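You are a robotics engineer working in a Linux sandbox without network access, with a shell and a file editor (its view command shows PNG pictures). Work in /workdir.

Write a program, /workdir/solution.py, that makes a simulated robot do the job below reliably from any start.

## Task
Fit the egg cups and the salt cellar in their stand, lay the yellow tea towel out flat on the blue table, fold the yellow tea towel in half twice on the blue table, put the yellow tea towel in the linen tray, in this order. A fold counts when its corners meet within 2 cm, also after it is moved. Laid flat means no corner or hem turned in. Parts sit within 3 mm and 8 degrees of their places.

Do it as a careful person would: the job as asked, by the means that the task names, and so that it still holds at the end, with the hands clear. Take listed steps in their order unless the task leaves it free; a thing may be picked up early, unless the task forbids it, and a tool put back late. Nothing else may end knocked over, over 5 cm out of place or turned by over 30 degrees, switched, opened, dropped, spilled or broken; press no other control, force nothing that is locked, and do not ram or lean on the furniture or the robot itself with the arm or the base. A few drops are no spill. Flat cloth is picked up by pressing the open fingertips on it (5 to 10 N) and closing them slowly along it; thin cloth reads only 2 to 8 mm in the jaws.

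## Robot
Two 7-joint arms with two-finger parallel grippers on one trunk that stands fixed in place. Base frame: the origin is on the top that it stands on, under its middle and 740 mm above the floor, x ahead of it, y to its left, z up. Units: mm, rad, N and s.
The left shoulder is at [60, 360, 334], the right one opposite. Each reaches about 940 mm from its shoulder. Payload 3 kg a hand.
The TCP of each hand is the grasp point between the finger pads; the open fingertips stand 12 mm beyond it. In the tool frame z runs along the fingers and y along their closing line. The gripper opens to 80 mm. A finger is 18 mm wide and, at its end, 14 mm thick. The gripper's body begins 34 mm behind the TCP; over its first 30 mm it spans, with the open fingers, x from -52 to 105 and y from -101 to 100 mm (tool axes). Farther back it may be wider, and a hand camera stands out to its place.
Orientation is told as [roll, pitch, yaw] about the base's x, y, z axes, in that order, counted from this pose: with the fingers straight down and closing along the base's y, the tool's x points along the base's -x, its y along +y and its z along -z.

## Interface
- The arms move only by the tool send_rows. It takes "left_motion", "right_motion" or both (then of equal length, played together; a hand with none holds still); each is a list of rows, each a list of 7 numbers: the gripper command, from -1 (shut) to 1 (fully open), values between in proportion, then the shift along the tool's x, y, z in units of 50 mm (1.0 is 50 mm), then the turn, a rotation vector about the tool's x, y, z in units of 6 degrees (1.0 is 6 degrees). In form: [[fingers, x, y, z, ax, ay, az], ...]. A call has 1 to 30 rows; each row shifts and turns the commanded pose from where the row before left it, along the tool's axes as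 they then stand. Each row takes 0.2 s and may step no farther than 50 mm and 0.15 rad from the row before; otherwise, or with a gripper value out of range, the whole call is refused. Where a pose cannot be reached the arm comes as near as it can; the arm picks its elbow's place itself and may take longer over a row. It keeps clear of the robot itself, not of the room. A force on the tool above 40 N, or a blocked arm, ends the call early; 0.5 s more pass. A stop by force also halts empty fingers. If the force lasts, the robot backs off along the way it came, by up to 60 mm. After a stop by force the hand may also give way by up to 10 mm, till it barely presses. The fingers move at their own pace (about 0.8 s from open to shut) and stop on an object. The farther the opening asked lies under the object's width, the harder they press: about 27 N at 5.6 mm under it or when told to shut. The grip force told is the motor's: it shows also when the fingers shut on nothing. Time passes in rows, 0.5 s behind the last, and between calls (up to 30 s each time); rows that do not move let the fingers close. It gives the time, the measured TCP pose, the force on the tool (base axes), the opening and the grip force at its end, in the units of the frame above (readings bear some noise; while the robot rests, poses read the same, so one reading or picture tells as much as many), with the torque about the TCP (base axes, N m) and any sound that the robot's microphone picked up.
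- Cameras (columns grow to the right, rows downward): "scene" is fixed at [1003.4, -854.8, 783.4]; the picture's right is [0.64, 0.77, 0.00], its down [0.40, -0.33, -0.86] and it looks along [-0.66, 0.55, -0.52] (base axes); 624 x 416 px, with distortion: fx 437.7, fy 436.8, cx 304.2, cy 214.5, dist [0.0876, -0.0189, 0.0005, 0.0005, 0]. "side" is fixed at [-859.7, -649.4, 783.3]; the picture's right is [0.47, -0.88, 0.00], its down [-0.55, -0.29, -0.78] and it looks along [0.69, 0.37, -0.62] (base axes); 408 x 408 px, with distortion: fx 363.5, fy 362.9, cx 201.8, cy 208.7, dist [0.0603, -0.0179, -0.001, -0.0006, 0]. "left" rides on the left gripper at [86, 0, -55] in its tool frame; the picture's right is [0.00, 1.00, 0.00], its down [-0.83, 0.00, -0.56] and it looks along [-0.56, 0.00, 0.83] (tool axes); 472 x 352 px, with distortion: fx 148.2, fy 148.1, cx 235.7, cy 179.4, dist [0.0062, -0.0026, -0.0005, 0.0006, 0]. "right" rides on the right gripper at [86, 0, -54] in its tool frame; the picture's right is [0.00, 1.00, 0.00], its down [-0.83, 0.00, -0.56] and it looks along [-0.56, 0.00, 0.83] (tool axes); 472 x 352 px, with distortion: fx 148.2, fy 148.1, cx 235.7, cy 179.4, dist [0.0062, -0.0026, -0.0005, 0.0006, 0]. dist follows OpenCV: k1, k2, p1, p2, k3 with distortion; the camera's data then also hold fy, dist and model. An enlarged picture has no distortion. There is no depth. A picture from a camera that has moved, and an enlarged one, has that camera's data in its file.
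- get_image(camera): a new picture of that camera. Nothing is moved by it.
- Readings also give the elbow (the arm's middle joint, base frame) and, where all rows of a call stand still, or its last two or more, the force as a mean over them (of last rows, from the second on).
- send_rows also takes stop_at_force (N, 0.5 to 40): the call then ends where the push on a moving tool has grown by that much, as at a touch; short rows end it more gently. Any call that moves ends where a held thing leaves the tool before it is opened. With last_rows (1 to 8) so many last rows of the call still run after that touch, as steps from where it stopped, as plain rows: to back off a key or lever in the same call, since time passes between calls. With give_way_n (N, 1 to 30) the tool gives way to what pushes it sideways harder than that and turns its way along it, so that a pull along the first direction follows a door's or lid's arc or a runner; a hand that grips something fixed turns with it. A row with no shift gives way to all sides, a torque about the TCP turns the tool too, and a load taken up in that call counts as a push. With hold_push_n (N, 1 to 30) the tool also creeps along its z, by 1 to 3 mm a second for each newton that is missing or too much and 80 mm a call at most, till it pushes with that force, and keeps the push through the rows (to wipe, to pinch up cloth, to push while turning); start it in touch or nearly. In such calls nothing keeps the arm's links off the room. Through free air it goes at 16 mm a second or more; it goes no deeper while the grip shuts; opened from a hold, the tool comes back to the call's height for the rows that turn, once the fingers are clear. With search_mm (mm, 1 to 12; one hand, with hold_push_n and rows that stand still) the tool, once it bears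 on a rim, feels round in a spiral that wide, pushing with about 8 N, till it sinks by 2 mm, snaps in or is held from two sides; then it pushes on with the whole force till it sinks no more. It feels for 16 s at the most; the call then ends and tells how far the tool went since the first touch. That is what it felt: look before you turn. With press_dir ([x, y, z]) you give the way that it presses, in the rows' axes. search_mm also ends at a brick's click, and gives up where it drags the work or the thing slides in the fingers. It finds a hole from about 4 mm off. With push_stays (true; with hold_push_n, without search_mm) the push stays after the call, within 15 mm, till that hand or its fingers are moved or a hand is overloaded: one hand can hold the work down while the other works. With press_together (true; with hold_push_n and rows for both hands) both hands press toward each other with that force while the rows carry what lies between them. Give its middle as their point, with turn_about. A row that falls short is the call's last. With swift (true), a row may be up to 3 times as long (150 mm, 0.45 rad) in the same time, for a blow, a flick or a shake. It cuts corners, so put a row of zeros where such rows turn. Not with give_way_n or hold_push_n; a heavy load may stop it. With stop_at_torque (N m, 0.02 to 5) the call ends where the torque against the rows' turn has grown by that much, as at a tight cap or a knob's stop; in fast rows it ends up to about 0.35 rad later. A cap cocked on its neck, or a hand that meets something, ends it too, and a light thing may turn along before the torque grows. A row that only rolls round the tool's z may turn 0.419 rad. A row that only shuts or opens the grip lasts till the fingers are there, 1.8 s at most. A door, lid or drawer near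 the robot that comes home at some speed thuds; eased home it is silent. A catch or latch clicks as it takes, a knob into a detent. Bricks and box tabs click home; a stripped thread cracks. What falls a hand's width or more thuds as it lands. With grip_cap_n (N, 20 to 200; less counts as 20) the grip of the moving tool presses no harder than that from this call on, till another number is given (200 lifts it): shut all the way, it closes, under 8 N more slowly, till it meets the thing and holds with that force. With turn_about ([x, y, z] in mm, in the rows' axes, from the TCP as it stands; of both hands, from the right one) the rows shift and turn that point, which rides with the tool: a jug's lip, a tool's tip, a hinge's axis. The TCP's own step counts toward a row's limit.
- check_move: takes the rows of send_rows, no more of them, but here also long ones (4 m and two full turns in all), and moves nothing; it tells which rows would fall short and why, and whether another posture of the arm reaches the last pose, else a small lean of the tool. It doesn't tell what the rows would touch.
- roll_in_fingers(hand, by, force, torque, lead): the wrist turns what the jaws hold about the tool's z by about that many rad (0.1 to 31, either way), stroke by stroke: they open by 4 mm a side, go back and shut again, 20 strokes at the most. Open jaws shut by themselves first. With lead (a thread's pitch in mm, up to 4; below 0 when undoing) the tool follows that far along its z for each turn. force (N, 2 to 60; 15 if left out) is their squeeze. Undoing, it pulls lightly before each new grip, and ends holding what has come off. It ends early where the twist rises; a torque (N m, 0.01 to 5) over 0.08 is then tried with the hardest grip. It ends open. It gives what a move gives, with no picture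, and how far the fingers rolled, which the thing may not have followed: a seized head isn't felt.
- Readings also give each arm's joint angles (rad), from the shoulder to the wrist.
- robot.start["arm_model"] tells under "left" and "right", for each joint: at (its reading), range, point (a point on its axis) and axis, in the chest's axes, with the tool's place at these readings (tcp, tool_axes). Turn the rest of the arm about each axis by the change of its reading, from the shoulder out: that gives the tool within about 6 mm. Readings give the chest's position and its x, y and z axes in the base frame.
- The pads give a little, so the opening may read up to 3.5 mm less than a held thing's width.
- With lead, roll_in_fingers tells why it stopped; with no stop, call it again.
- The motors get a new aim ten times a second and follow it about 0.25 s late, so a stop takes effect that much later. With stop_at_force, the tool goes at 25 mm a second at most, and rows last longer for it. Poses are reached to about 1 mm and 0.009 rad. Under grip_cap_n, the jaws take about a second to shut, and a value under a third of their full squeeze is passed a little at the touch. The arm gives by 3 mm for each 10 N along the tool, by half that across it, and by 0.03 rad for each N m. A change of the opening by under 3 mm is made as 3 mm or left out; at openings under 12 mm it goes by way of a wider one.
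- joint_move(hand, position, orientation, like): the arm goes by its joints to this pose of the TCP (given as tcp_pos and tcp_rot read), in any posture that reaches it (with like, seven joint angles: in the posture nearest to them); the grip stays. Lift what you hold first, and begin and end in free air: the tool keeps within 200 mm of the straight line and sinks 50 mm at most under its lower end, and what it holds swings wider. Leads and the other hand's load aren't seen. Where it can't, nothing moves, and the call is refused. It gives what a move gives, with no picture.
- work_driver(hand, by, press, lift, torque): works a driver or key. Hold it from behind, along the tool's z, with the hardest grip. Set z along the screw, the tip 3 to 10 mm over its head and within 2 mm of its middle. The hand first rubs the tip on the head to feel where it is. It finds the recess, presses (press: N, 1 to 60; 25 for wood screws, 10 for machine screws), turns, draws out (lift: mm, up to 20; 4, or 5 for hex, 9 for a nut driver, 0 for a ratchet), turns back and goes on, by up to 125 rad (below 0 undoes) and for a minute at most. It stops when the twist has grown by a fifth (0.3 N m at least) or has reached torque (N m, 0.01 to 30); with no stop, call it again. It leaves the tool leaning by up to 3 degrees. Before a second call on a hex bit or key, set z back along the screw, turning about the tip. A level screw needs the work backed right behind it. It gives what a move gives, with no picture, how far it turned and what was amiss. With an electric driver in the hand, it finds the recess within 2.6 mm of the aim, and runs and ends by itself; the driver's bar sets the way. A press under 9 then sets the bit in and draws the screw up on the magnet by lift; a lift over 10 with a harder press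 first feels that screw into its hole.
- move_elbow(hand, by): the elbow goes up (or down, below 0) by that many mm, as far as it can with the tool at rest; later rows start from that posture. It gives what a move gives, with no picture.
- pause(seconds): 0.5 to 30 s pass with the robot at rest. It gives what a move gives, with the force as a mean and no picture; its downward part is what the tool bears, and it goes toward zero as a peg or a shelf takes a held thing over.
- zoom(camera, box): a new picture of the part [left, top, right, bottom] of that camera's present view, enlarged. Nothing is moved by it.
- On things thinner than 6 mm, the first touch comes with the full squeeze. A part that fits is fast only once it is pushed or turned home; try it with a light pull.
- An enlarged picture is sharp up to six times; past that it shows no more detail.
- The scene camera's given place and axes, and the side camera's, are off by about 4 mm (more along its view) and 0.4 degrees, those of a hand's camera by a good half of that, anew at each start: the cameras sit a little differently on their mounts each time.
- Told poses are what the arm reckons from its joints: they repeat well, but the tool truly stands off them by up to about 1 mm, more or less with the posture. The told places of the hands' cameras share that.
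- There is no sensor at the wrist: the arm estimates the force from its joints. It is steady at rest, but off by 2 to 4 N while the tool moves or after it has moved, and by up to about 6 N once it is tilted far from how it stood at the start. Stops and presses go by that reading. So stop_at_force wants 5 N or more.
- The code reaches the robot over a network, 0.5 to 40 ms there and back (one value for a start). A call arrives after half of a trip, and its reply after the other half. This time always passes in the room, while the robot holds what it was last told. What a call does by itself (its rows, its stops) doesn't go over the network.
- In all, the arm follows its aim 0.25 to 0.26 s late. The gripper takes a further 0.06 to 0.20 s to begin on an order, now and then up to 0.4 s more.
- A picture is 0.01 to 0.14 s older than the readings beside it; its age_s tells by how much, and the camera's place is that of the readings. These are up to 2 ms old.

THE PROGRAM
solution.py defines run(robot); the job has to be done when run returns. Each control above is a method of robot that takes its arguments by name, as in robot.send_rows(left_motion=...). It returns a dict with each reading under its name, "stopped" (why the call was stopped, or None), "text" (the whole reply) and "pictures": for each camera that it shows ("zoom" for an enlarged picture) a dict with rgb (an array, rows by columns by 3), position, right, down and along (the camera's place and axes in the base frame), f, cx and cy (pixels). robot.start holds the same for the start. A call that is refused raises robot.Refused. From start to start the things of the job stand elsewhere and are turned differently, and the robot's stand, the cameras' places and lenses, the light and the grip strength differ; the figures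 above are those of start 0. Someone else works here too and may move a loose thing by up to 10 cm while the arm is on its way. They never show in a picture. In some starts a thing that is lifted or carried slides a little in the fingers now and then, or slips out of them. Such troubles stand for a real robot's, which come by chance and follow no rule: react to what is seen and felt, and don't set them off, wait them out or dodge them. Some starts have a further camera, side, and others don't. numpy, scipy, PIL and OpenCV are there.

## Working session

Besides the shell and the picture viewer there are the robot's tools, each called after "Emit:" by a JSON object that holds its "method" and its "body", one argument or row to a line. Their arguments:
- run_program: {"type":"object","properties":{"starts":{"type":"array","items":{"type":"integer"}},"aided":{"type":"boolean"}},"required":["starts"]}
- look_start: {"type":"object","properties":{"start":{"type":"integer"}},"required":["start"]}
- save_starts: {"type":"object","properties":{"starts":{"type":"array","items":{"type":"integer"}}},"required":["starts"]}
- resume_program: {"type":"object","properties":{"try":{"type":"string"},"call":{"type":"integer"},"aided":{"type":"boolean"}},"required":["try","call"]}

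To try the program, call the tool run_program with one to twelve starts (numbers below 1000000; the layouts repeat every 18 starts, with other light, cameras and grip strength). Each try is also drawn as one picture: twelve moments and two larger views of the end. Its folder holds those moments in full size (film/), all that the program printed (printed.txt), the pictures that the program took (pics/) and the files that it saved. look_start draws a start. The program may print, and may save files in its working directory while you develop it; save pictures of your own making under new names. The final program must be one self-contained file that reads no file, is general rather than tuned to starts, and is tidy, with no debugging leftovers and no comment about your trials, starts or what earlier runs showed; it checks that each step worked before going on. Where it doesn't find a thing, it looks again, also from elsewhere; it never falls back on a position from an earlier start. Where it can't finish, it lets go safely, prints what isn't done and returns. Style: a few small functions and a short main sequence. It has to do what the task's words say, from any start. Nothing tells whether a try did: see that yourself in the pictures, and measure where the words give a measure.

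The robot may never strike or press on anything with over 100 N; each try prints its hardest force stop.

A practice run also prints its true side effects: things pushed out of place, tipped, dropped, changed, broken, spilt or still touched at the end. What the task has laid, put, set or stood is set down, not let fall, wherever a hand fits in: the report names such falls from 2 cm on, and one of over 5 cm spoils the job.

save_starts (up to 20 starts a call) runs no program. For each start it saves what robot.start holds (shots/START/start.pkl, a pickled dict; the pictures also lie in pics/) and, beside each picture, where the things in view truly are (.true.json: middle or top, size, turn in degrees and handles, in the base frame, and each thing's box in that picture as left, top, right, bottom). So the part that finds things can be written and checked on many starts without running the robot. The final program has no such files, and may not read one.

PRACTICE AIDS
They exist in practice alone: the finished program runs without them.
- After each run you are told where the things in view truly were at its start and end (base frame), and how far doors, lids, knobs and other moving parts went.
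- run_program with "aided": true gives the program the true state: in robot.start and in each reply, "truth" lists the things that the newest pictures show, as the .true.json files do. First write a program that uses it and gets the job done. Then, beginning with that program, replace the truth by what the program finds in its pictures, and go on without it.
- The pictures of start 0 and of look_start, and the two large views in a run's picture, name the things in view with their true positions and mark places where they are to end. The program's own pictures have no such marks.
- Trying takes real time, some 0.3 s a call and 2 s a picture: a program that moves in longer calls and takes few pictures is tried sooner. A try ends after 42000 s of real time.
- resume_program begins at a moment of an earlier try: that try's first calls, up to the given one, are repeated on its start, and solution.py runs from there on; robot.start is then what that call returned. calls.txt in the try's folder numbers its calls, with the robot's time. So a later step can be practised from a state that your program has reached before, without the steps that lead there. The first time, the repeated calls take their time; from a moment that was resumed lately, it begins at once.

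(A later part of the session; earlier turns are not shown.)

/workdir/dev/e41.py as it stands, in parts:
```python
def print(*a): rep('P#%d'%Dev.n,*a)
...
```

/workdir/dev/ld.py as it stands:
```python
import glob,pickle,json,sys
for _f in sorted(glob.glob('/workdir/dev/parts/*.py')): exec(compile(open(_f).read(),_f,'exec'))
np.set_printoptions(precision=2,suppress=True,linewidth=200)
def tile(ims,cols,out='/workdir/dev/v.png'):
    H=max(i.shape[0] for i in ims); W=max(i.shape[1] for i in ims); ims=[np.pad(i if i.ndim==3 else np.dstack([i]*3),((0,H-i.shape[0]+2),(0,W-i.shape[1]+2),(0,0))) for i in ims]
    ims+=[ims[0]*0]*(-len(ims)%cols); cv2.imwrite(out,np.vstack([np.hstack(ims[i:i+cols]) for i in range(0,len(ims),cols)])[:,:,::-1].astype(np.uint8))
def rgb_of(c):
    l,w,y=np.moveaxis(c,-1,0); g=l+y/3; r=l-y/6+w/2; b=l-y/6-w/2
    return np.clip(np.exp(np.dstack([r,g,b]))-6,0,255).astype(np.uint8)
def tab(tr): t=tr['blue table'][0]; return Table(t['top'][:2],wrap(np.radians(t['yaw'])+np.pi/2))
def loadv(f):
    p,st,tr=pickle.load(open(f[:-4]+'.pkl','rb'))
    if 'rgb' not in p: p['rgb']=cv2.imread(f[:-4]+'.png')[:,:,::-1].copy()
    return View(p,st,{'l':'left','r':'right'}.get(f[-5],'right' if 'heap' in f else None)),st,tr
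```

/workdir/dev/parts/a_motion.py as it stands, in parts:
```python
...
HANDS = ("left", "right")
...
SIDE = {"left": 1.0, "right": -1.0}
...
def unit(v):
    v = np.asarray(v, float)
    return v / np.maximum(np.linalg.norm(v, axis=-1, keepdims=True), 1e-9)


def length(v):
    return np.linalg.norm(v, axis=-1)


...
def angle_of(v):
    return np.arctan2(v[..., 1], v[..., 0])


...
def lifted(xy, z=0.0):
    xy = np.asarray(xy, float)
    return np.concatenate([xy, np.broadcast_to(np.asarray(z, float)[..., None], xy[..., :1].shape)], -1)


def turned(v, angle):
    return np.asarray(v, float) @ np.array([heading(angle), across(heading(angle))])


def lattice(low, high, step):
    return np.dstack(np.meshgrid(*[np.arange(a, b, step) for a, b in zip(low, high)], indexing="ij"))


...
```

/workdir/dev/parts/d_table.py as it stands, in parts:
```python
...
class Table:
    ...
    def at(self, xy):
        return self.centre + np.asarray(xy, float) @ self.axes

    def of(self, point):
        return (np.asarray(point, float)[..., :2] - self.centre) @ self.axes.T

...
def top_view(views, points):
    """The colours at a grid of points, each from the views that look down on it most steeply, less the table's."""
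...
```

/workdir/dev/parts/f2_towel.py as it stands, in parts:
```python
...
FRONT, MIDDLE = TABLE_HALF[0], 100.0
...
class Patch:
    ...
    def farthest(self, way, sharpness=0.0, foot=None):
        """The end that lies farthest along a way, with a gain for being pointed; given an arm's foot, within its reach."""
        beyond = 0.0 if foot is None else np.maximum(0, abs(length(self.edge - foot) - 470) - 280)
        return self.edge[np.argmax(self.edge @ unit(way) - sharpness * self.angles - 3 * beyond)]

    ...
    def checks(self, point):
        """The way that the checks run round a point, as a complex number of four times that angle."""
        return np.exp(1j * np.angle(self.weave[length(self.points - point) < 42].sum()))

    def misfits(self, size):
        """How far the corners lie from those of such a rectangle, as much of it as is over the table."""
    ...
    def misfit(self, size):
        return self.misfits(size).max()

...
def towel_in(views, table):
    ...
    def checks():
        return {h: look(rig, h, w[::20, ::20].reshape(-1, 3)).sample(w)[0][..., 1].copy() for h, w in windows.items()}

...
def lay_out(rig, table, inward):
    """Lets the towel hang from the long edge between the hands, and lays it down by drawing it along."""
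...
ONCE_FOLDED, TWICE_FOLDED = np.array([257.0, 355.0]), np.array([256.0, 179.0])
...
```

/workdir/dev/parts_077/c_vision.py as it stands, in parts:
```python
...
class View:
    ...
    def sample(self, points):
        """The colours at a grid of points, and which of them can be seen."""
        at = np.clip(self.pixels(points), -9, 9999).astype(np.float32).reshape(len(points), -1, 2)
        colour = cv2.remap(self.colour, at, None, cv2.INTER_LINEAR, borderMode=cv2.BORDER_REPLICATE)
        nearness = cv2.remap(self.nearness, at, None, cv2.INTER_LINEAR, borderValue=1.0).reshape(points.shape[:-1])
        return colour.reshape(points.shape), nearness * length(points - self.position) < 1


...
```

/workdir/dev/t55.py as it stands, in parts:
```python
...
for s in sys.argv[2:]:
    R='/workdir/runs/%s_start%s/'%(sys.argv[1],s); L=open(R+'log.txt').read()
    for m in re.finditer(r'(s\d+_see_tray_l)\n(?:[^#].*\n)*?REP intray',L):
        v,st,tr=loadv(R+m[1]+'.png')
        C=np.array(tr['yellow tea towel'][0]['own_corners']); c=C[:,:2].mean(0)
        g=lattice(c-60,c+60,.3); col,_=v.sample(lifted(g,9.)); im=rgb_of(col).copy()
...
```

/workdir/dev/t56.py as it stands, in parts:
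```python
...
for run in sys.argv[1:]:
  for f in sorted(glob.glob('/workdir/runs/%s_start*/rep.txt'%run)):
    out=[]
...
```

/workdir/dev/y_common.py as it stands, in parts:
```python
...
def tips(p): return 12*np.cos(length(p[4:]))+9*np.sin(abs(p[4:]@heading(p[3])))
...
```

```bash
cd /workdir/dev; awk '/>> hold_long_edge/{c++} c==1' ../runs/079_start192/log.txt | head -52 | sed -E 's/ q\[[^]]*\] e\[[^]]*\]//g' | cut -c1-200
```

```text
>> hold_long_edge
#354 send_rows t 787.0 l [64.2 373.2 59.7 -89.7 0.2 0.0] F[-1,-1,1] w2.5/20.4 r [64.5 -195.8 59.0 90.1 0.0 -0.3] F[2,1,-2] w2.5/18.4 
#355 s64_hold_long_edge_s
#356 s65_hold_long_edge_s
#357 send_rows t 787.9 r [65.2 -196.2 43.9 90.1 0.0 -0.3] F[2,2,-2] w2.5/18.5 
#358 send_rows t 789.0 r [65.2 -196.2 43.9 90.1 0.0 -0.3] F[1,1,-2] w39.6/0.1 
#359 send_rows t 790.0 r [65.6 -195.8 128.9 90.1 0.0 -0.2] F[0,-1,-1] w39.6/0.1 
>> survey
#360 send_rows t 791.5 r [190.3 -115.0 298.8 90.1 -0.1 -0.3] F[-1,-1,-1] w39.6/0.1 
#361 s66_hold_long_edge_r
>> pinch_tip
tip [282,38]
REP e0 a104
#362 send_rows t 793.3 r [257.6 41.2 127.9 119.1 0.1 -0.6] F[1,-1,-1] w49.7/0.0 
>> pinch
#363 send_rows t 794.0 r [257.9 40.4 98.2 118.9 0.2 -0.4] F[-1,-1,-1] w49.7/0.0 
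#364 send_rows t 795.3 r [258.1 40.1 39.0 118.9 -1.2 -1.2] F[1,0,-1] w49.7/0.0 
#365 send_rows t 796.8 r [257.9 40.4 13.9 118.8 -1.2 -1.2] F[0,1,2] w49.7/0.1 
#366 send_rows t 798.1 r [257.8 40.3 13.1 118.9 -1.2 -1.2] F[1,1,1] w49.7/0.1 
#367 send_rows t 799.4 r [257.8 40.4 12.9 118.8 -1.1 -1.1] F[0,-1,6] w49.5/0.0 
#368 send_rows t 800.7 r [257.8 40.4 12.9 118.8 -1.0 -1.1] F[-1,-1,8] w49.5/0.1 
#369 send_rows t 804.6 r [257.7 41.5 13.4 119.0 -0.9 -0.8] F[1,0,6] w2.5/26.8 
#370 send_rows t 805.3 r [258.0 40.4 13.4 119.0 -1.0 -1.0] F[2,1,2] w2.5/27.2 
#371 send_rows t 806.5 r [257.4 39.7 51.4 119.0 -0.9 -1.1] F[-1,1,-1] w2.5/27.1 
REP ptip r2.5/27
>> lay_out
#372 send_rows t 807.2 l [63.7 373.8 89.8 -89.7 0.2 0.0] F[0,0,0] w2.5/20.3 r [257.9 40.0 87.9 119.1 -0.1 -0.4] F[1,1,1] w2.5/27.3 
#373 send_rows t 808.7 l [199.3 291.8 229.4 -89.7 0.1 0.0] F[-1,0,0] w2.5/20.4 r [199.4 -93.2 227.9 90.1 0.3 -0.5] F[1,1,-1] w2.5/27.1 
#374 send_rows t 810.1 l [199.1 291.7 389.6 -89.7 0.1 0.1] F[0,0,-1] w2.5/20.2 r [198.9 -91.7 388.0 90.1 0.3 -0.6] F[2,-1,0] w2.5/26.7 
>> stretch
#375 send_rows t 811.0 l [199.1 297.5 389.1 -89.7 0.1 0.0] F[-2,-1,0] w2.5/20.5 r [198.8 -96.8 388.4 90.1 0.3 -0.5] F[1,0,-1] w2.5/27.6 
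#376 send_rows t 813.1 l [200.4 322.9 389.5 -90.0 0.1 -0.4] F[-3,-2,0] w2.5/20.5 r [199.3 -124.6 389.0 90.0 0.3 -0.4] F[2,3,0] w2.5/26.9 stopped in row 5 (left hand): the force on the tool changed by 
REP span 447
#377 send_rows t 819.6 l [37.4 321.1 29.7 -90.1 0.0 0.6] F[0,-1,2] w2.5/20.0 r [38.3 -117.3 29.9 90.1 -0.2 -0.1] F[2,0,-2] w2.5/27.3 
#378 send_rows t 820.3 l [23.2 320.9 23.6 -90.1 0.0 0.6] F[1,-2,2] w2.5/21.1 r [23.0 -116.6 22.8 90.2 -0.2 -0.1] F[1,-1,2] w2.8/27.6 
#379 send_rows t 821.0 l [25.4 316.9 21.4 -90.1 -0.3 0.1] F[1,2,4] w2.5/20.5 r [24.8 -116.7 22.5 89.9 0.1 0.1] F[1,0,2] w2.5/27.5 
#380 send_rows t 822.1 l [25.4 316.9 20.3 -90.1 -0.3 0.1] F[0,0,1] w30.6/0.1 r [25.1 -116.9 21.4 89.9 0.0 0.0] F[2,-1,-1] w29.7/0.1 
#381 send_rows t 823.3 l [25.3 316.9 49.8 -90.1 -0.3 0.1] F[0,0,0] w30.6/0.0 r [25.1 -117.4 51.5 89.9 0.0 0.1] F[2,0,-2] w29.7/0.1 
REP in
>> survey
#382 send_rows t 824.2 l [25.3 316.8 128.5 -90.1 -0.3 0.2] F[0,1,-1] w30.6/0.0 r [24.7 -118.0 129.9 89.9 0.0 0.2] F[0,1,-2] w29.7/0.1 
#383 send_rows t 825.7 l [191.3 315.3 297.6 -90.0 -0.2 -0.1] F[0,0,1] w30.6/0.0 r [189.8 -116.4 298.6 89.9 -0.1 0.1] F[0,-2,0] w29.7/0.1 
#384 move_elbo t 826.5 r [190.2 -116.7 299.6 89.9 0.1 0.1] F[0,-2,0] w29.7/0.0 
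>> travel
#385 joint_mov t 828.1 r [190.2 -115.1 299.2 89.9 0.3 0.1] F[0,-2,0] w29.7/0.0 
#386 s67_flatten_l
#387 s68_flatten_r
corners [[329,-150,6],[35,-124,5],[54,308,7],[313,330,1]]
REP F#387 z[7,1,6,5] off[37,11,6,21] tip[12,13,5,13] m40 
>> check_cameras
#388 s69_check_cameras_l
#389 s70_check_cameras_r
```

```bash
cd /workdir/dev; cat > t57.py <<'E'
from ld import *
import re
ims=[]
for s,k in (('193',0),('208',0),('200',0),('195',0)):
    R='/workdir/runs/079_start%s/'%s; L=open(R+'log.txt').read()
    m=re.findall(r'(s\d+_\w+_l)\n#\d+ (s\d+_\w+_r)\n(?:[^#].*\n)*?REP F#.*FLAT',L)[k]
    V=[loadv(R+n+'.png') for n in m]; tr=V[0][2]
    C=np.array(tr['yellow tea towel'][0]['own_corners']); c=C[:,:2].mean(0)
    e=C[1,:2]-C[0,:2]+C[2,:2]-C[3,:2]; a=angle_of(e)
    if length(e)>850: a+=np.pi/2
    g=lattice((-190,-270),(190,270),1.); col,_=top_view([v[0] for v in V],lifted(c+turned(g,a),3.)); im=rgb_of(col).copy()
    for i,p in enumerate(turned(C[:,:2]-c,-a)): q=((p-(-190,-270))).astype(int); cv2.putText(im,str(i),(int(q[1])-5,int(q[0])+5),0,.5,(255,0,0),2)
    ims.append(im)
tile(ims,2)
E
python3 t57.py
```

```text
(no output)
```

View /workdir/dev/v.png

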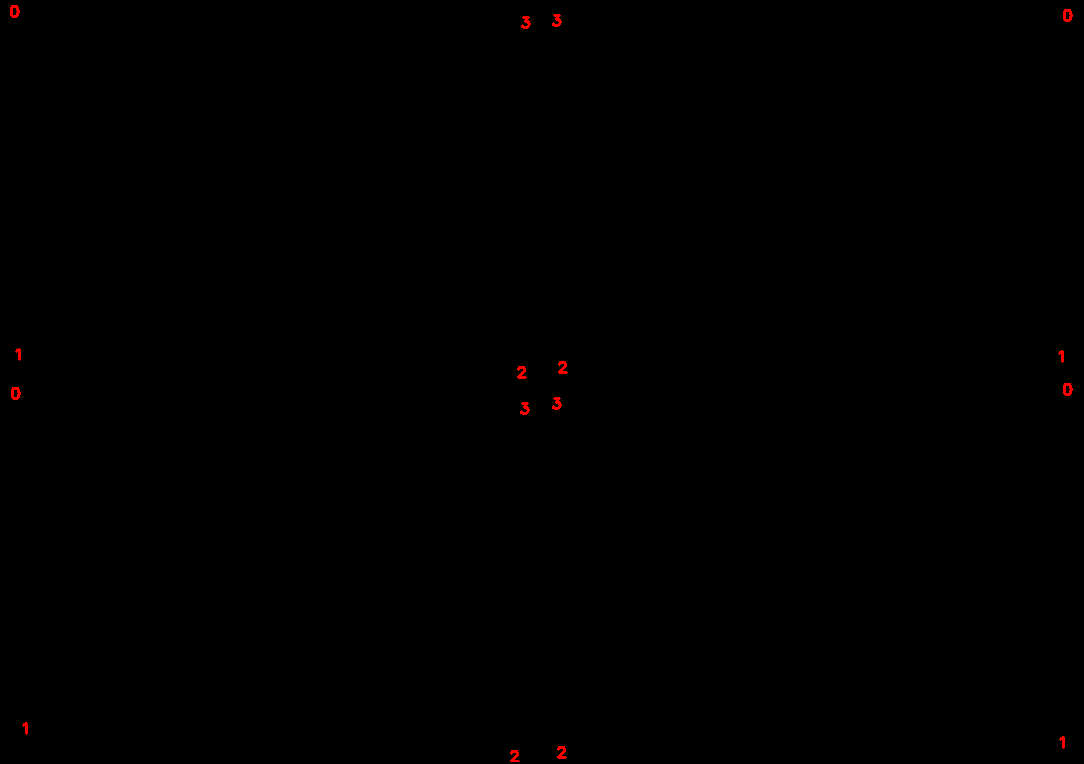

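```bash
cd /workdir/dev; sed -i 's/col,_=top_view(\[v\[0\] for v in V\],lifted(c+turned(g,a),3.));/P=lifted(c+turned(g,a),3.); cs=[v[0].sample(P) for v in V]; near=(length(P-V[0][0].position)+1e4*~cs[0][1])<(length(P-V[1][0].position)+1e4*~cs[1][1]); col=np.where(near[...,None],cs[0][0],cs[1][0]);/' t57.py; python3 t57.py; sed -n 76,135p parts/c_vision.py
```

```text
def inside(points, centre, angle, half):
    """How far points lie inside a rectangle."""
    return (half - abs(turned(points - centre, -angle))).min(-1)


class Box:
    """A rectangular thing: its half sides, the heights of its rim, and whether it is warmer than what is round it."""

    def __init__(self, half, heights, warm):
        self.half, self.heights, self.sign = np.array(half), heights, 1.0 if warm else -1.0
        self.step = self.half.min() / 16
        self.normals = np.repeat([(1.0, 0.0), (0.0, 1.0), (-1.0, 0.0), (0.0, -1.0)], 30, axis=0)
        self.outline = (self.normals + across(self.normals) * np.tile(np.linspace(-0.85, 0.85, 30), 4)[:, None]) * self.half

    def edges(self, views, centre, angle, width):
        """How plainly its edges show at that place, and what share of them is in view."""
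        points, normals = centre + turned(self.outline, angle), turned(self.normals, angle)
        probes = points[:, None] + normals[:, None] * width * np.array([-1.5, -1, -0.5, 0.5, 1, 1.5])[:, None]
        total, counts = 0.0, 0
        for view in views:
            facing = dot(view.position[:2] - points, normals) > 0
            colour, seen = view.sample(lifted(probes, np.where(facing, *self.heights)))
            total += (seen.all(1) * np.tanh(self.sign * (colour[:, :3, 1] - colour[:, 3:, 1]).mean(1) / 0.6)).sum()
            counts += seen.all(1)
        return total / max(counts.sum(), 40), (counts > 0).mean()

    def fit(self, views, centre, angle):
        """Its middle and its turn, from a near guess, and how plainly it shows there."""
        size = self.half.mean()
        place = np.r_[centre, angle * size]
        for width in self.step * np.array([1.2, 0.35]):
            place = optimize.minimize(
                lambda v: -self.edges(views, v[:2], v[2] / size, width)[0], place, method="Nelder-Mead",
                options={"initial_simplex": place + np.eye(4, 3) * width, "xatol": width / 20, "fatol": 1e-3}).x
        plain, share = self.edges(views, place[:2], place[2] / size, self.step)
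        return place[:2], place[2] / size, plain * min(1.0, share / 0.5)

    def find(self, views, allowed):
        """Like fit, without a guess. allowed tells at which points, and with which turn, its middle may be."""
        grid = lattice((-800, -1100), (1300, 1100), self.step)
        samples = [view.sample(lifted(grid, self.heights[1])) for view in views]
        warmth = sum(seen * np.clip((colour[..., 1] - 0.15) / 0.2, -1, 1) for colour, seen in samples)
        warmth = (self.sign * warmth / np.sqrt(np.maximum(sum(seen for _, seen in samples), 1))).astype(np.float32)
        reach = (int(length(self.half) / self.step) + 5) * self.step
        patch = lattice((-reach, -reach), (reach + 1, reach + 1), self.step)
        found = []
        for angle in np.radians(np.arange(-90, 90 if np.ptp(self.half) else 0, 4.0)):
            depth = inside(patch, 0.0, angle, self.half) / self.step
            kernel = np.select([depth > 3, depth > -3], [0.25, np.clip(2 * depth, -1, 1)]).astype(np.float32)
            score = np.where(allowed(grid, angle), cv2.filter2D(warmth, -1, kernel, borderType=cv2.BORDER_CONSTANT), -np.inf)
            found.append((score.max(), *grid.reshape(-1, 2)[score.argmax()], angle))
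        _, x, y, angle = max(found)
        return self.fit(views, (x, y), angle)
```

View /workdir/dev/v.png

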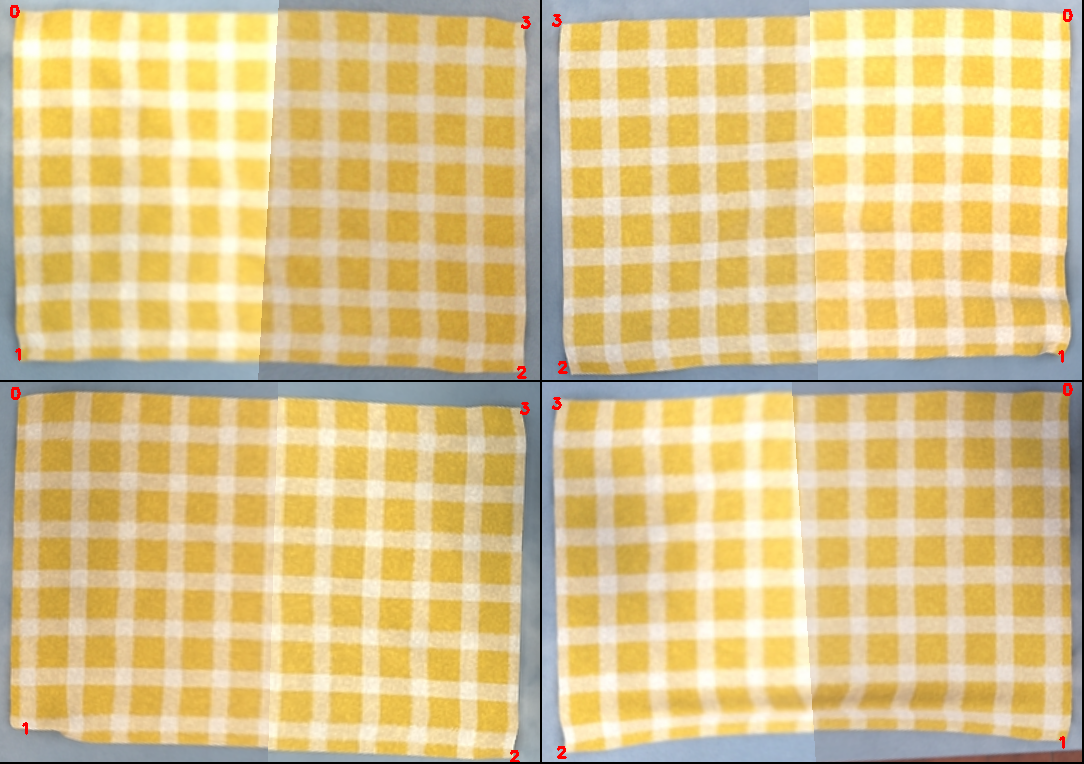

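```bash
cd /workdir/dev; cat > t58.py <<'E'
from ld import *
import re
ims=[]
for R in sorted(glob.glob('/workdir/runs/079_start*/')):
    L=open(R+'log.txt').read()
    m=re.findall(r'(s\d+_\w+_l)\n#\d+ (s\d+_\w+_r)\n(?:[^#].*\n)*?REP F#.*FLAT',L)
    if not m: continue
    for n in m[0]:
        v,st,tr=loadv(R+n+'.png')
        C=np.array(tr['yellow tea towel'][0]['own_corners'])[:,:2]; c=C.mean(0)
        ex=unit(C[1]-C[0]+C[2]-C[3]); ey=unit(C[3]-C[0]+C[2]-C[1])
        s=np.sign((v.position[:2]-c)@ey)
        g=lattice((-99,30),(99,228),1.); col,seen=v.sample(lifted(c+g[...,:1]*ex+s*g[...,1:]*ey,3.))
        o=[]
        for ch in range(3):
            w=col[...,ch]; a=w.mean(1); b=w.mean(0)
            f=lambda p:[abs(((p-p.mean())*np.exp(2j*np.pi*k*np.arange(len(p))/49.5)).mean())*2 for k in(1,2)]
            o+=[*f(a),*f(b),f(a)[0]/f(b)[0]]
        print(R[-4:-1],n[-1],np.array(o))
        if len(ims)<3: ims.append(cv2.resize(rgb_of(col),None,fx=2,fy=2))
tile(ims,3)
E
python3 t58.py
```

```text
192 l [0.12 0.03 0.11 0.02 1.01 0.26 0.06 0.24 0.05 1.07 0.19 0.04 0.17 0.03 1.06]
192 r [0.12 0.02 0.12 0.03 0.99 0.27 0.05 0.25 0.07 1.08 0.19 0.04 0.18 0.04 1.08]
193 l [0.13 0.04 0.13 0.04 0.96 0.28 0.07 0.29 0.08 0.97 0.19 0.05 0.2  0.05 0.97]
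193 r [0.13 0.05 0.12 0.05 1.06 0.3  0.1  0.29 0.1  1.04 0.21 0.06 0.2  0.07 1.03]
195 l [0.12 0.04 0.13 0.04 0.93 0.29 0.09 0.29 0.09 1.01 0.2  0.06 0.2  0.06 1.02]
195 r [0.12 0.04 0.11 0.05 1.09 0.29 0.08 0.27 0.09 1.05 0.19 0.05 0.19 0.05 1.03]
196 l [0.11 0.04 0.11 0.04 0.99 0.29 0.09 0.29 0.08 1.   0.21 0.06 0.2  0.05 1.02]
196 r [0.13 0.05 0.14 0.05 0.94 0.3  0.1  0.3  0.1  0.99 0.21 0.07 0.21 0.07 1.  ]
197 l [0.13 0.04 0.12 0.04 1.1  0.29 0.08 0.27 0.08 1.04 0.2  0.05 0.19 0.05 1.03]
197 r [0.13 0.04 0.14 0.04 0.95 0.28 0.08 0.3  0.09 0.96 0.2  0.05 0.21 0.06 0.97]
198 l [0.12 0.03 0.12 0.04 0.98 0.27 0.07 0.28 0.08 0.99 0.19 0.04 0.19 0.06 0.98]
198 r [0.13 0.04 0.14 0.05 0.94 0.3  0.09 0.29 0.09 1.02 0.21 0.06 0.21 0.06 1.02]
199 l [0.12 0.04 0.13 0.05 0.95 0.28 0.09 0.29 0.1  0.98 0.2  0.06 0.2  0.06 0.99]
199 r [0.13 0.04 0.12 0.05 1.07 0.29 0.09 0.27 0.1  1.04 0.2  0.06 0.19 0.07 1.04]
200 l [0.13 0.05 0.13 0.05 0.96 0.3  0.11 0.29 0.1  1.02 0.21 0.07 0.2  0.06 1.02]
200 r [0.13 0.05 0.14 0.04 0.91 0.29 0.1  0.29 0.09 1.   0.21 0.07 0.21 0.06 1.01]
201 l [0.12 0.05 0.12 0.05 1.05 0.3  0.1  0.29 0.1  1.02 0.2  0.06 0.2  0.06 0.99]
201 r [0.12 0.04 0.13 0.04 0.93 0.29 0.09 0.3  0.09 0.97 0.19 0.06 0.19 0.05 1.  ]
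208 l [0.13 0.04 0.12 0.05 1.05 0.28 0.09 0.28 0.1  1.   0.19 0.06 0.2  0.07 0.99]
208 r [0.13 0.04 0.13 0.04 1.03 0.3  0.09 0.3  0.1  1.01 0.19 0.05 0.19 0.06 0.98]
```

```bash
cd /workdir/dev; cat > t59.py <<'E'
from ld import *
import re
ims=[]
for R in sorted(glob.glob('/workdir/runs/%s_start*/'%sys.argv[1])):
    L=open(R+'log.txt').read()
    for part in L.split('>> hold_long_edge')[1:]:
        m=re.search(r'REP ptip (\w)[^\n]*\n>> lay_out.*?REP span (\d+).*?REP in\n.*?(s\d+_\w+_l)\n#\d+ (s\d+_\w+_r)',part,re.S)
        if not m or int(m[2])>475 or int(m[2])<405 or m.start()>9000: continue
        V=[loadv(R+n+'.png') for n in (m[3],m[4])]; tr=V[0][2]; T=tab(tr) if 'blue table' in tr else T
        C=T.of(np.array(tr['yellow tea towel'][0]['own_corners']))
        g=lattice((-20,-190),(390,400),2.); P=lifted(T.at(g),3.); cs=[v[0].sample(P) for v in V]; near=(length(P-V[0][0].position)+1e4*~cs[0][1])<(length(P-V[1][0].position)+1e4*~cs[1][1]); im=rgb_of(np.where(near[...,None],cs[0][0],cs[1][0])).copy()
        for p in C: q=((p-(-20,-190))/2).astype(int); cv2.circle(im,(int(q[1]),int(q[0])),2,(255,0,0),-1)
        cv2.putText(im,R[-4:-1]+' new '+m[1]+' '+m[2],(60,100),0,.6,(0,0,0),2); ims.append(im)
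tile(ims,4)
E
python3 t59.py 079
```

```text
(no output)
```

View /workdir/dev/v.png

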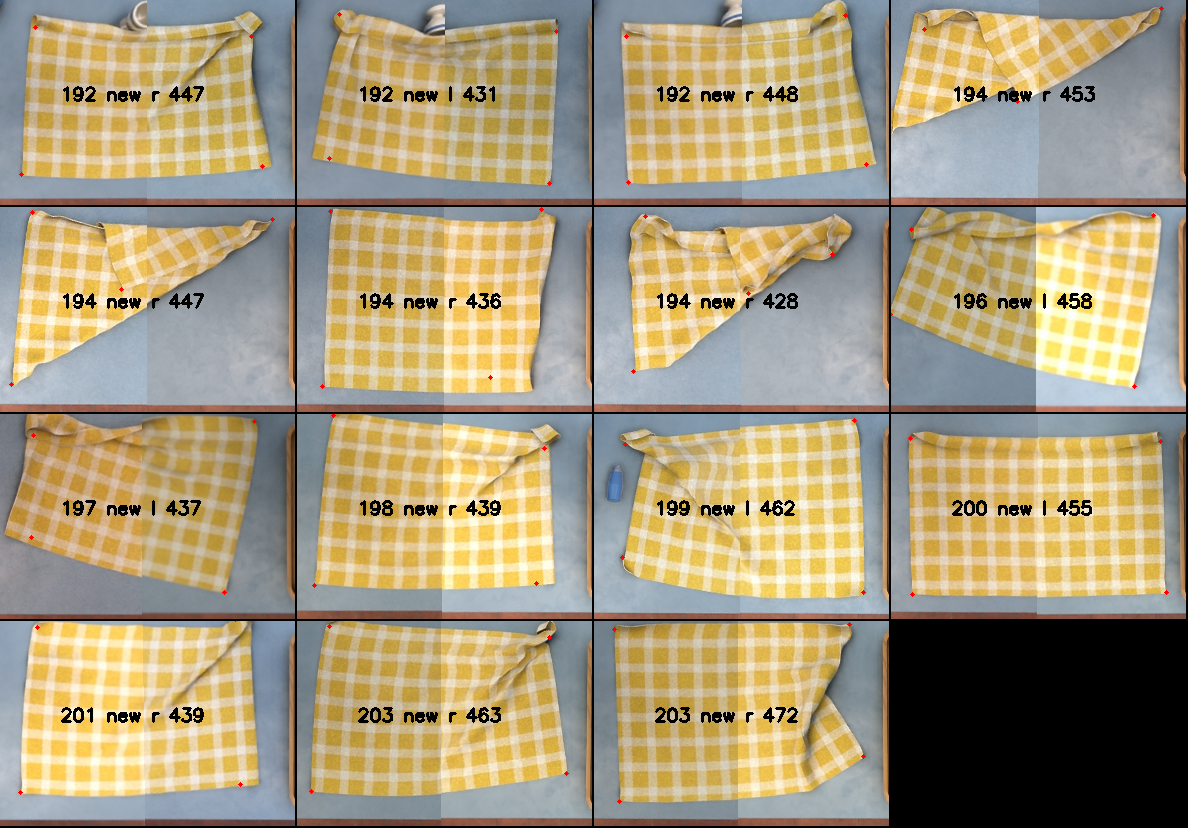

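```bash
cd /workdir/dev; cat > t60.py <<'E'
from ld import *
import re
ims=[]
for s in sys.argv[2:]:
    R='/workdir/runs/%s_start%s/'%(sys.argv[1],s); L=open(R+'log.txt').read()
    for part in L.split('>> hold_long_edge')[1:]:
        N=re.findall(r's\d+_hold_long_edge_s',part[:900]); V=[loadv(R+n+'.png') for n in N]; tr=V[0][2]; T=tab(tr); T.tray=(np.array([180.,508]),0.); T.stand=(np.array([2000.,0]),0.)
        p=towel_in([v[0] for v in V],T)
        ways = {h: (0.9, 0.45 * SIDE[h]) for h in HANDS}; tips = {h: p.farthest(ways[h], 22.0) for h in HANDS}
        o=(tips["left"] + tips["right"]) / 2 - [130, 0]; pts=[o]+[tips[h] - [48, -14 * SIDE[h]] for h in HANDS]
        g=lattice((20,-210),(390,400),1.6); im=rgb_of(V[0][0].sample(lifted(T.at(g),3.))[0]).copy()
        for x in pts: q=((x-(20,-210))/1.6).astype(int); cv2.circle(im,(int(q[1]),int(q[0])),26,(255,0,0),1)
        cv2.putText(im,'%s n%d '%(s,len(N))+str([int(np.degrees(np.angle(p.checks(x)))/4) for x in pts]),(5,225),0,.5,(0,0,0),2); ims.append(im)
tile(ims,3)
E
python3 t60.py 079 194 192 208
```

```text
(no output)
```

View /workdir/dev/v.png

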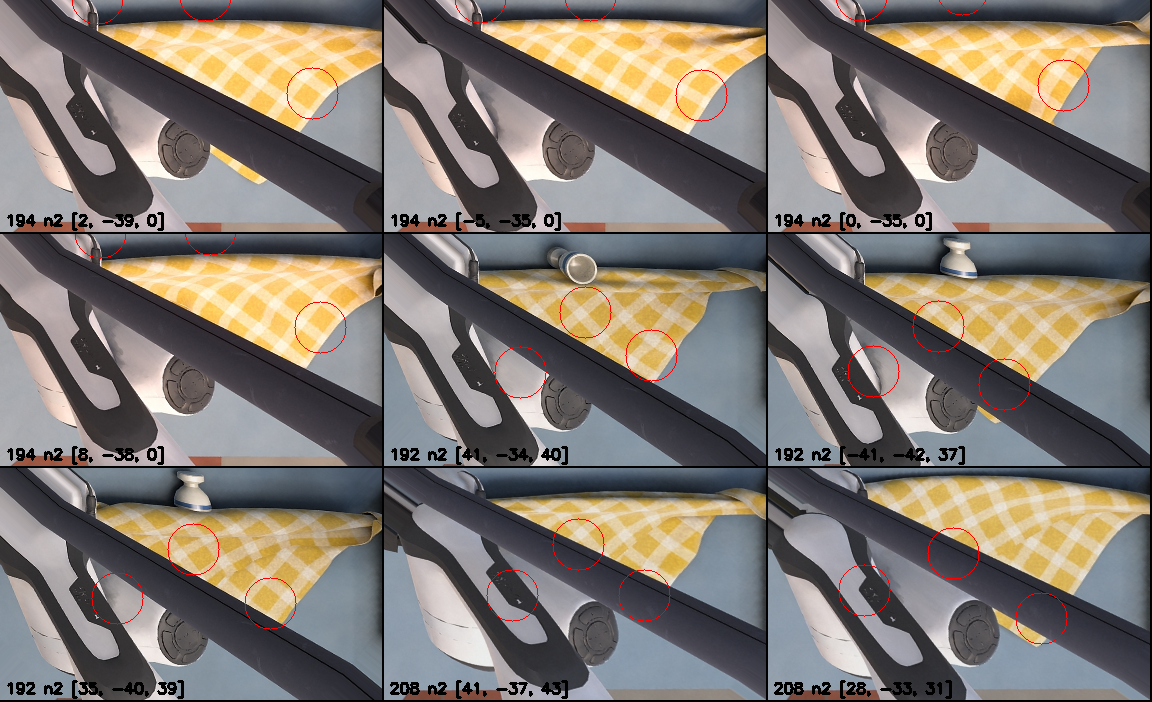

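```bash
cd /workdir/dev; cat > t61.py <<'E'
from ld import *
import re
ims=[]
for s in sys.argv[2:]:
    R='/workdir/runs/%s_start%s/'%(sys.argv[1],s); L=open(R+'log.txt').read()
    for part in L.split('>> hold_long_edge')[1:2]:
        N=re.findall(r's\d+_hold_long_edge_s',part[:900]); V=[loadv(R+n+'.png') for n in N]; tr=V[0][2]; T=tab(tr); T.tray=(np.array([180.,508]),0.); T.stand=(np.array([2000.,0]),0.)
        p=towel_in([v[0] for v in V],T)
        g=lattice((20,-210),(390,400),1.6); col,seen=V[-1][0].sample(lifted(T.at(g),3.)); im=rgb_of(col).copy(); im[~seen]//=2; ims.append(im)
        im=im*0; q=((p.points-(20,-210))/1.6).astype(int); q=q[(q>=0).all(1)&(q<im.shape[:2]).all(1)]; im[q[:,0],q[:,1]]=255; ims.append(im)
        col,seen=top_view([v[0] for v in V],lifted(T.at(g),3.)); ims.append(np.clip(np.dstack([col[...,1]*150,col[...,2]*200,seen*90]),0,255))
tile(ims,3)
E
python3 t61.py 079 194 199; grep -n -A22 'def top_view' parts/*.py | cut -d- -f3- ; grep -n -A10 'def main_part' parts/*.py | cut -d- -f3-
```

```text
parts/d_table.py:107:def top_view(views, points):
    """The colours at a grid of points, each from the views that look down on it most steeply, less the table's."""
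    total, weights = 0.0, 1e-12
    for view in views:
        colour, seen = view.sample(points)
        if seen.sum() > 50:
            bare = seen & (colour[..., 1] < np.percentile(colour[seen, 1], 15) + 0.1)
            weight = seen * unit(view.position - points)[..., 2] ** 12
            total, weights = total + weight[..., None] * (colour - np.median(colour[bare], axis=0)), weights + weight
    return (total / np.atleast_3d(weights) + np.zeros(points.shape)).astype(np.float32), weights > 1e-9


def disc(radius):
    return cv2.getStructuringElement(cv2.MORPH_ELLIPSE, (2 * radius + 1, 2 * radius + 1))


def main_part(mask, weights):
    """The connected part of a mask that has the most weight, with its holes filled."""
    labels, count = ndimage.label(mask)
    if not count:
        return mask > 0
    return ndimage.binary_fill_holes(labels == 1 + np.argmax(ndimage.sum(weights, labels, range(1, count + 1))))
parts/d_table.py:123:def main_part(mask, weights):
    """The connected part of a mask that has the most weight, with its holes filled."""
    labels, count = ndimage.label(mask)
    if not count:
        return mask > 0
    return ndimage.binary_fill_holes(labels == 1 + np.argmax(ndimage.sum(weights, labels, range(1, count + 1))))
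```

View /workdir/dev/v.png

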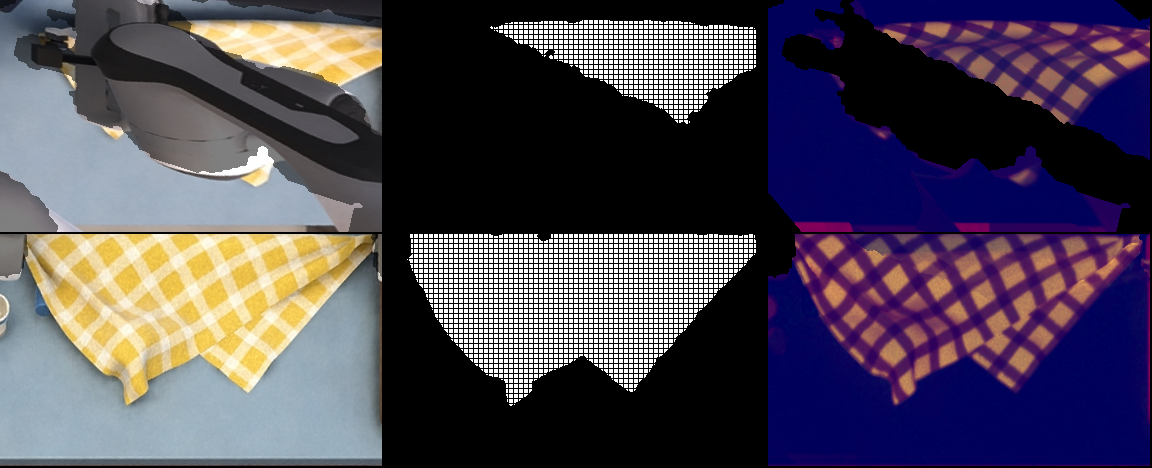

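```bash
cd /workdir/runs; for s in 192 195 199; do grep -B2 -E '^FOLD1' 079_start$s/rep.txt | tr '\n' '|'; echo; done; for s in 193 196 197 198 200 201 208; do grep -B1 -E '^FOLD1' 079_start$s/rep.txt | tr '\n' '|'; echo; done; cd ../dev; cat > t62.py <<'E'
from ld import *
import re
ims=[]
for R in sorted(glob.glob('/workdir/runs/%s_start*/'%sys.argv[1])):
    L=open(R+'log.txt').read()
    for m in re.finditer(r'(s\d+_fold_once_l)\n#\d+ (s\d+_fold_once_r)\n(?:.*\n){0,3}?REP FOLD1 (.*)',L):
        V=[loadv(R+n+'.png') for n in (m[1],m[2])]; tr=V[0][2]; T=tab(tr)
        C=T.of(np.array(tr['yellow tea towel'][0]['own_corners'])); T.tray=(np.array([180.,508]),0.); T.stand=(np.array([2000.,0]),0.)
        p=towel_in([v[0] for v in V],T)
        g=lattice((80,-230),(420,260),1.7); P=lifted(T.at(g),3.); cs=[v[0].sample(P) for v in V]; near=(length(P-V[0][0].position)+1e4*~cs[0][1])<(length(P-V[1][0].position)+1e4*~cs[1][1]); im=rgb_of(np.where(near[...,None],cs[0][0],cs[1][0])).copy()
        for pts,col in((C,(255,0,0)),(p.corners,(0,0,255))):
          for x in pts: q=((x-(80,-230))/1.7).astype(int); cv2.circle(im,(int(q[1]),int(q[0])),2,col,-1)
        cv2.putText(im,R[-4:-1]+' '+m[3]+' m%d'%p.misfit(ONCE_FOLDED),(60,100),0,.6,(0,0,0),2); ims.append(im); print(R[-4:-1],m[3],p.misfits(ONCE_FOLDED),length(p.corners-np.roll(p.corners,1,0)),p.tips[:,0])
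tile(ims,4)
E
python3 t62.py 079
```

```text
pmid l1.6/25 r2.5/17|sv#559 A0.46 [342,246,369,221] m10|FOLD1 [26,30]|
pmid l2.7/13 r2.3/35|sv#348 A0.34 [231,254,250,245] m38|FOLD1 [3,9]|--|pmid l2.5/24 r2.3/35|sv#565 A0.33 [226,256,243,245] m34|FOLD1 [5,7]|--|pmid l2.5/34 r2.3/35|sv#842 A0.34 [233,255,249,244] m37|FOLD1 [4,38]|
pmid l2.5/27 r2.5/37|sv#1014 A0.51 [375,261,362,232] m11|FOLD1 [3,26]|
sv#419 A0.50 [359,258,364,229] m5|FOLD1 [10,17]|
sv#641 A0.50 [360,255,364,232] m5|FOLD1 [6,8]|
sv#535 A0.49 [359,257,360,228] m3|FOLD1 [5,8]|
sv#889 A0.50 [358,260,362,229] m4|FOLD1 [10,18]|
sv#352 A0.50 [361,258,365,229] m5|FOLD1 [9,20]|
sv#400 A0.50 [362,257,364,228] m5|FOLD1 [7,12]|
sv#400 A0.49 [358,255,362,228] m3|FOLD1 [4,8]|
192 [26,30] [4.83 8.06 9.88 9.9 ] [341.51 247.29 367.06 220.  ] [120. 352. 372. 150.]
193 [10,17] [4.12 3.47 6.13 1.61] [360.2  257.64 364.91 228.95] [102. 346. 370. 148.]
195 [3,9] [59.02 55.42 49.5  64.91] [231.13 254.24 249.59 244.7 ] [104. 358. 372. 134.]
195 [5,7] [61.95 58.39 53.23 67.11] [226.02 256.35 242.93 244.71] [104. 354. 372. 134.]
195 [4,38] [57.1  55.53 48.64 63.97] [234.03 254.77 250.3  243.24] [104. 350. 372. 138.]
196 [6,8] [4.1  4.88 5.95 2.82] [361.85 254.97 365.97 232.83] [ 96. 348. 372. 148.]
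197 [5,8] [5.67 3.08 5.76 2.89] [363.32 256.23 364.18 225.3 ] [104. 358. 372. 156.]
198 [10,18] [3.11 2.63 4.15 1.19] [358.64 259.33 362.2  232.7 ] [102. 352. 372. 146.]
199 [3,26] [6.91 3.88 1.81 7.88] [369.58 261.27 361.48 230.84] [104. 358. 372. 148.]
200 [9,20] [2.61 1.74 3.71 0.76] [357.52 258.38 361.02 229.51] [104. 354. 372. 150.]
201 [7,12] [4.81 4.39 5.71 3.49] [363.25 256.81 365.85 228.07] [102. 354. 372. 150.]
208 [4,8] [0.89 2.22 2.61 2.36] [353.81 254.89 357.27 227.05] [102. 350. 372. 156.]
```

View /workdir/dev/v.png

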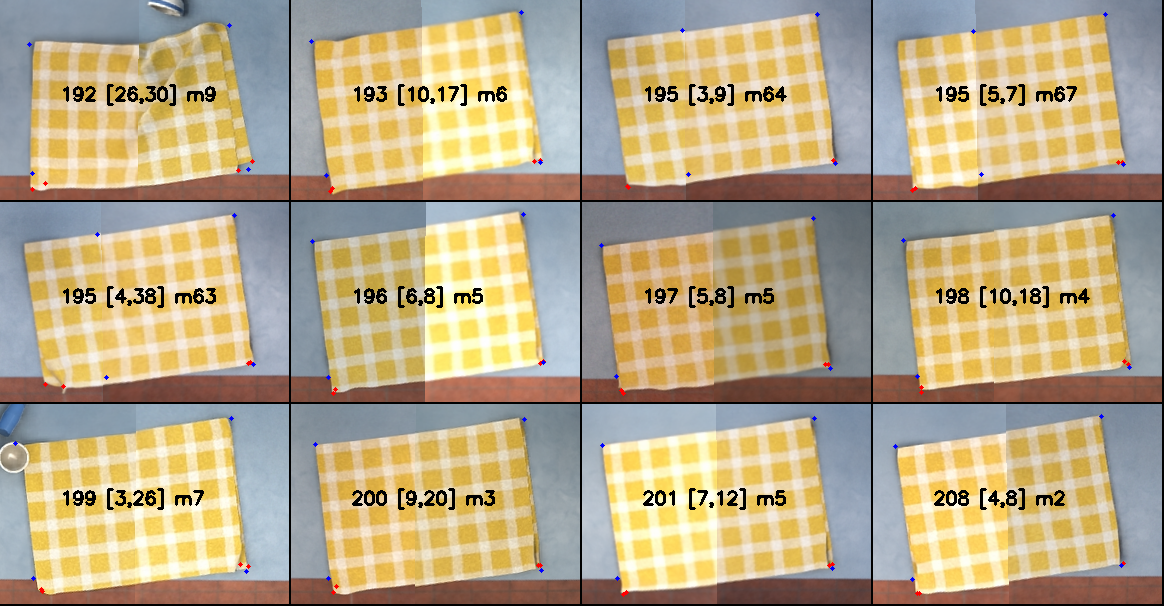

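```bash
cd /workdir/dev; cat > t63.py <<'E'
from ld import *
import re
for R in sorted(glob.glob('/workdir/runs/079_start*/')):
    L=open(R+'log.txt').read()
    for m in list(re.finditer(r'(s\d+_fold_once_l)\n#\d+ (s\d+_fold_once_r)\n',L))[:1]:
      for n in (m[1],m[2]):
        v,st,tr=loadv(R+n+'.png'); T=tab(tr)
        grid = lattice((-160, -330), (FRONT - 1, 560), 2.0); col,seen=v.sample(lifted(T.at(grid),3.))
        bare = seen & (col[..., 1] < np.percentile(col[seen, 1], 15) + 0.1); b=np.median(col[bare],0)
        c=col[seen]-b; y=c[c[:,1]>.9]; t=c[c[:,1]<.2]
        print(R[-4:-1],n[-1],'bare',b,bare.sum(),seen.sum(),'yel',np.percentile(y[:,2],[20,50,80]),np.percentile(y[:,1],[20,50,80]))
E
python3 t63.py
```

```text
192 l bare [ 5.06 -0.26  0.03] 44730 61155 yel [0.45 0.57 0.64] [1.03 1.18 1.27]
192 r bare [ 5.04 -0.21  0.  ] 35626 52462 yel [0.43 0.56 0.64] [1.03 1.19 1.27]
193 l bare [ 5.12 -0.21  0.05] 37374 60239 yel [0.48 0.55 0.61] [0.99 1.09 1.19]
193 r bare [ 5.03 -0.12  0.01] 28643 43228 yel [0.51 0.58 0.63] [1.03 1.11 1.19]
195 l bare [ 5.03 -0.21 -0.03] 39678 60512 yel [0.48 0.56 0.62] [1.02 1.12 1.19]
195 r bare [ 5.09 -0.24 -0.01] 25344 35297 yel [0.52 0.62 0.65] [1.1  1.21 1.26]
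196 l bare [ 5.2  -0.21  0.02] 40608 60098 yel [0.54 0.61 0.66] [0.98 1.07 1.16]
196 r bare [ 4.94 -0.24  0.02] 30779 42436 yel [0.51 0.59 0.65] [1.07 1.18 1.25]
197 l bare [ 4.78 -0.18  0.04] 39811 61289 yel [0.44 0.54 0.63] [1.02 1.15 1.26]
197 r bare [ 4.9  -0.1  -0.03] 28515 45083 yel [0.5  0.59 0.65] [1.08 1.19 1.26]
198 l bare [ 4.99 -0.19  0.04] 37570 60092 yel [0.38 0.54 0.63] [0.99 1.17 1.27]
198 r bare [ 5.01 -0.14  0.05] 27582 40316 yel [0.5  0.62 0.66] [1.1  1.25 1.3 ]
199 l bare [ 5.11 -0.25  0.03] 35267 61685 yel [0.45 0.55 0.62] [1.01 1.14 1.23]
199 r bare [ 5.07 -0.24  0.03] 26982 50657 yel [0.47 0.57 0.63] [1.05 1.18 1.26]
200 l bare [ 4.99 -0.19  0.05] 39981 60325 yel [0.43 0.55 0.63] [1.02 1.17 1.26]
200 r bare [ 5.02 -0.17  0.02] 25752 40346 yel [0.5  0.6  0.65] [1.11 1.22 1.28]
201 l bare [ 5.1  -0.25 -0.01] 41469 60291 yel [0.45 0.55 0.63] [1.03 1.14 1.24]
201 r bare [ 5.24 -0.19  0.01] 31320 50112 yel [0.54 0.61 0.67] [0.99 1.08 1.15]
208 l bare [ 4.95 -0.26 -0.  ] 34722 60633 yel [0.42 0.54 0.62] [1.02 1.15 1.26]
208 r bare [ 5.09 -0.23  0.  ] 27980 49271 yel [0.48 0.56 0.62] [1.05 1.16 1.26]
```

```bash
cd /workdir/dev; cat > t64.py <<'E'
from ld import *
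import re
ims=[]
for s in ('195','193'):
    R='/workdir/runs/079_start%s/'%s
    L=open(R+'log.txt').read()
    for m in list(re.finditer(r'(s\d+_fold_once_l)\n#\d+ (s\d+_fold_once_r)\n',L))[:1]:
      for n in (m[1],m[2]):
        v,st,tr=loadv(R+n+'.png'); im=rgb_of(v.colour).copy(); im[v.nearness>1/450]//=2; ims.append(im); print(s,n,tab(tr).of(st[{'l':'left','r':'right'}[n[-1]]+'_tcp_pos']),st['right_joint angles'],v.matrix)
tile(ims,2)
E
python3 t64.py
```

```text
195 s59_fold_once_l [188.8  214.25] [1.025, -0.616, -0.237, 2.688, -0.122, 1.319, 0.103] [229.2 229.2 279.2 275.4]
195 s60_fold_once_r [ 190.42 -215.88] [1.025, -0.616, -0.237, 2.688, -0.122, 1.319, 0.103] [291.  291.  197.5 216. ]
193 s64_fold_once_l [188.1 209.1] [0.089, -0.604, 0.068, 2.733, -0.07, 1.019, -1.398] [230.3 230.3 277.  275. ]
193 s65_fold_once_r [ 192.2 -220.6] [0.089, -0.604, 0.068, 2.733, -0.07, 1.019, -1.398] [255.5 255.5 193.7 254.9]
```

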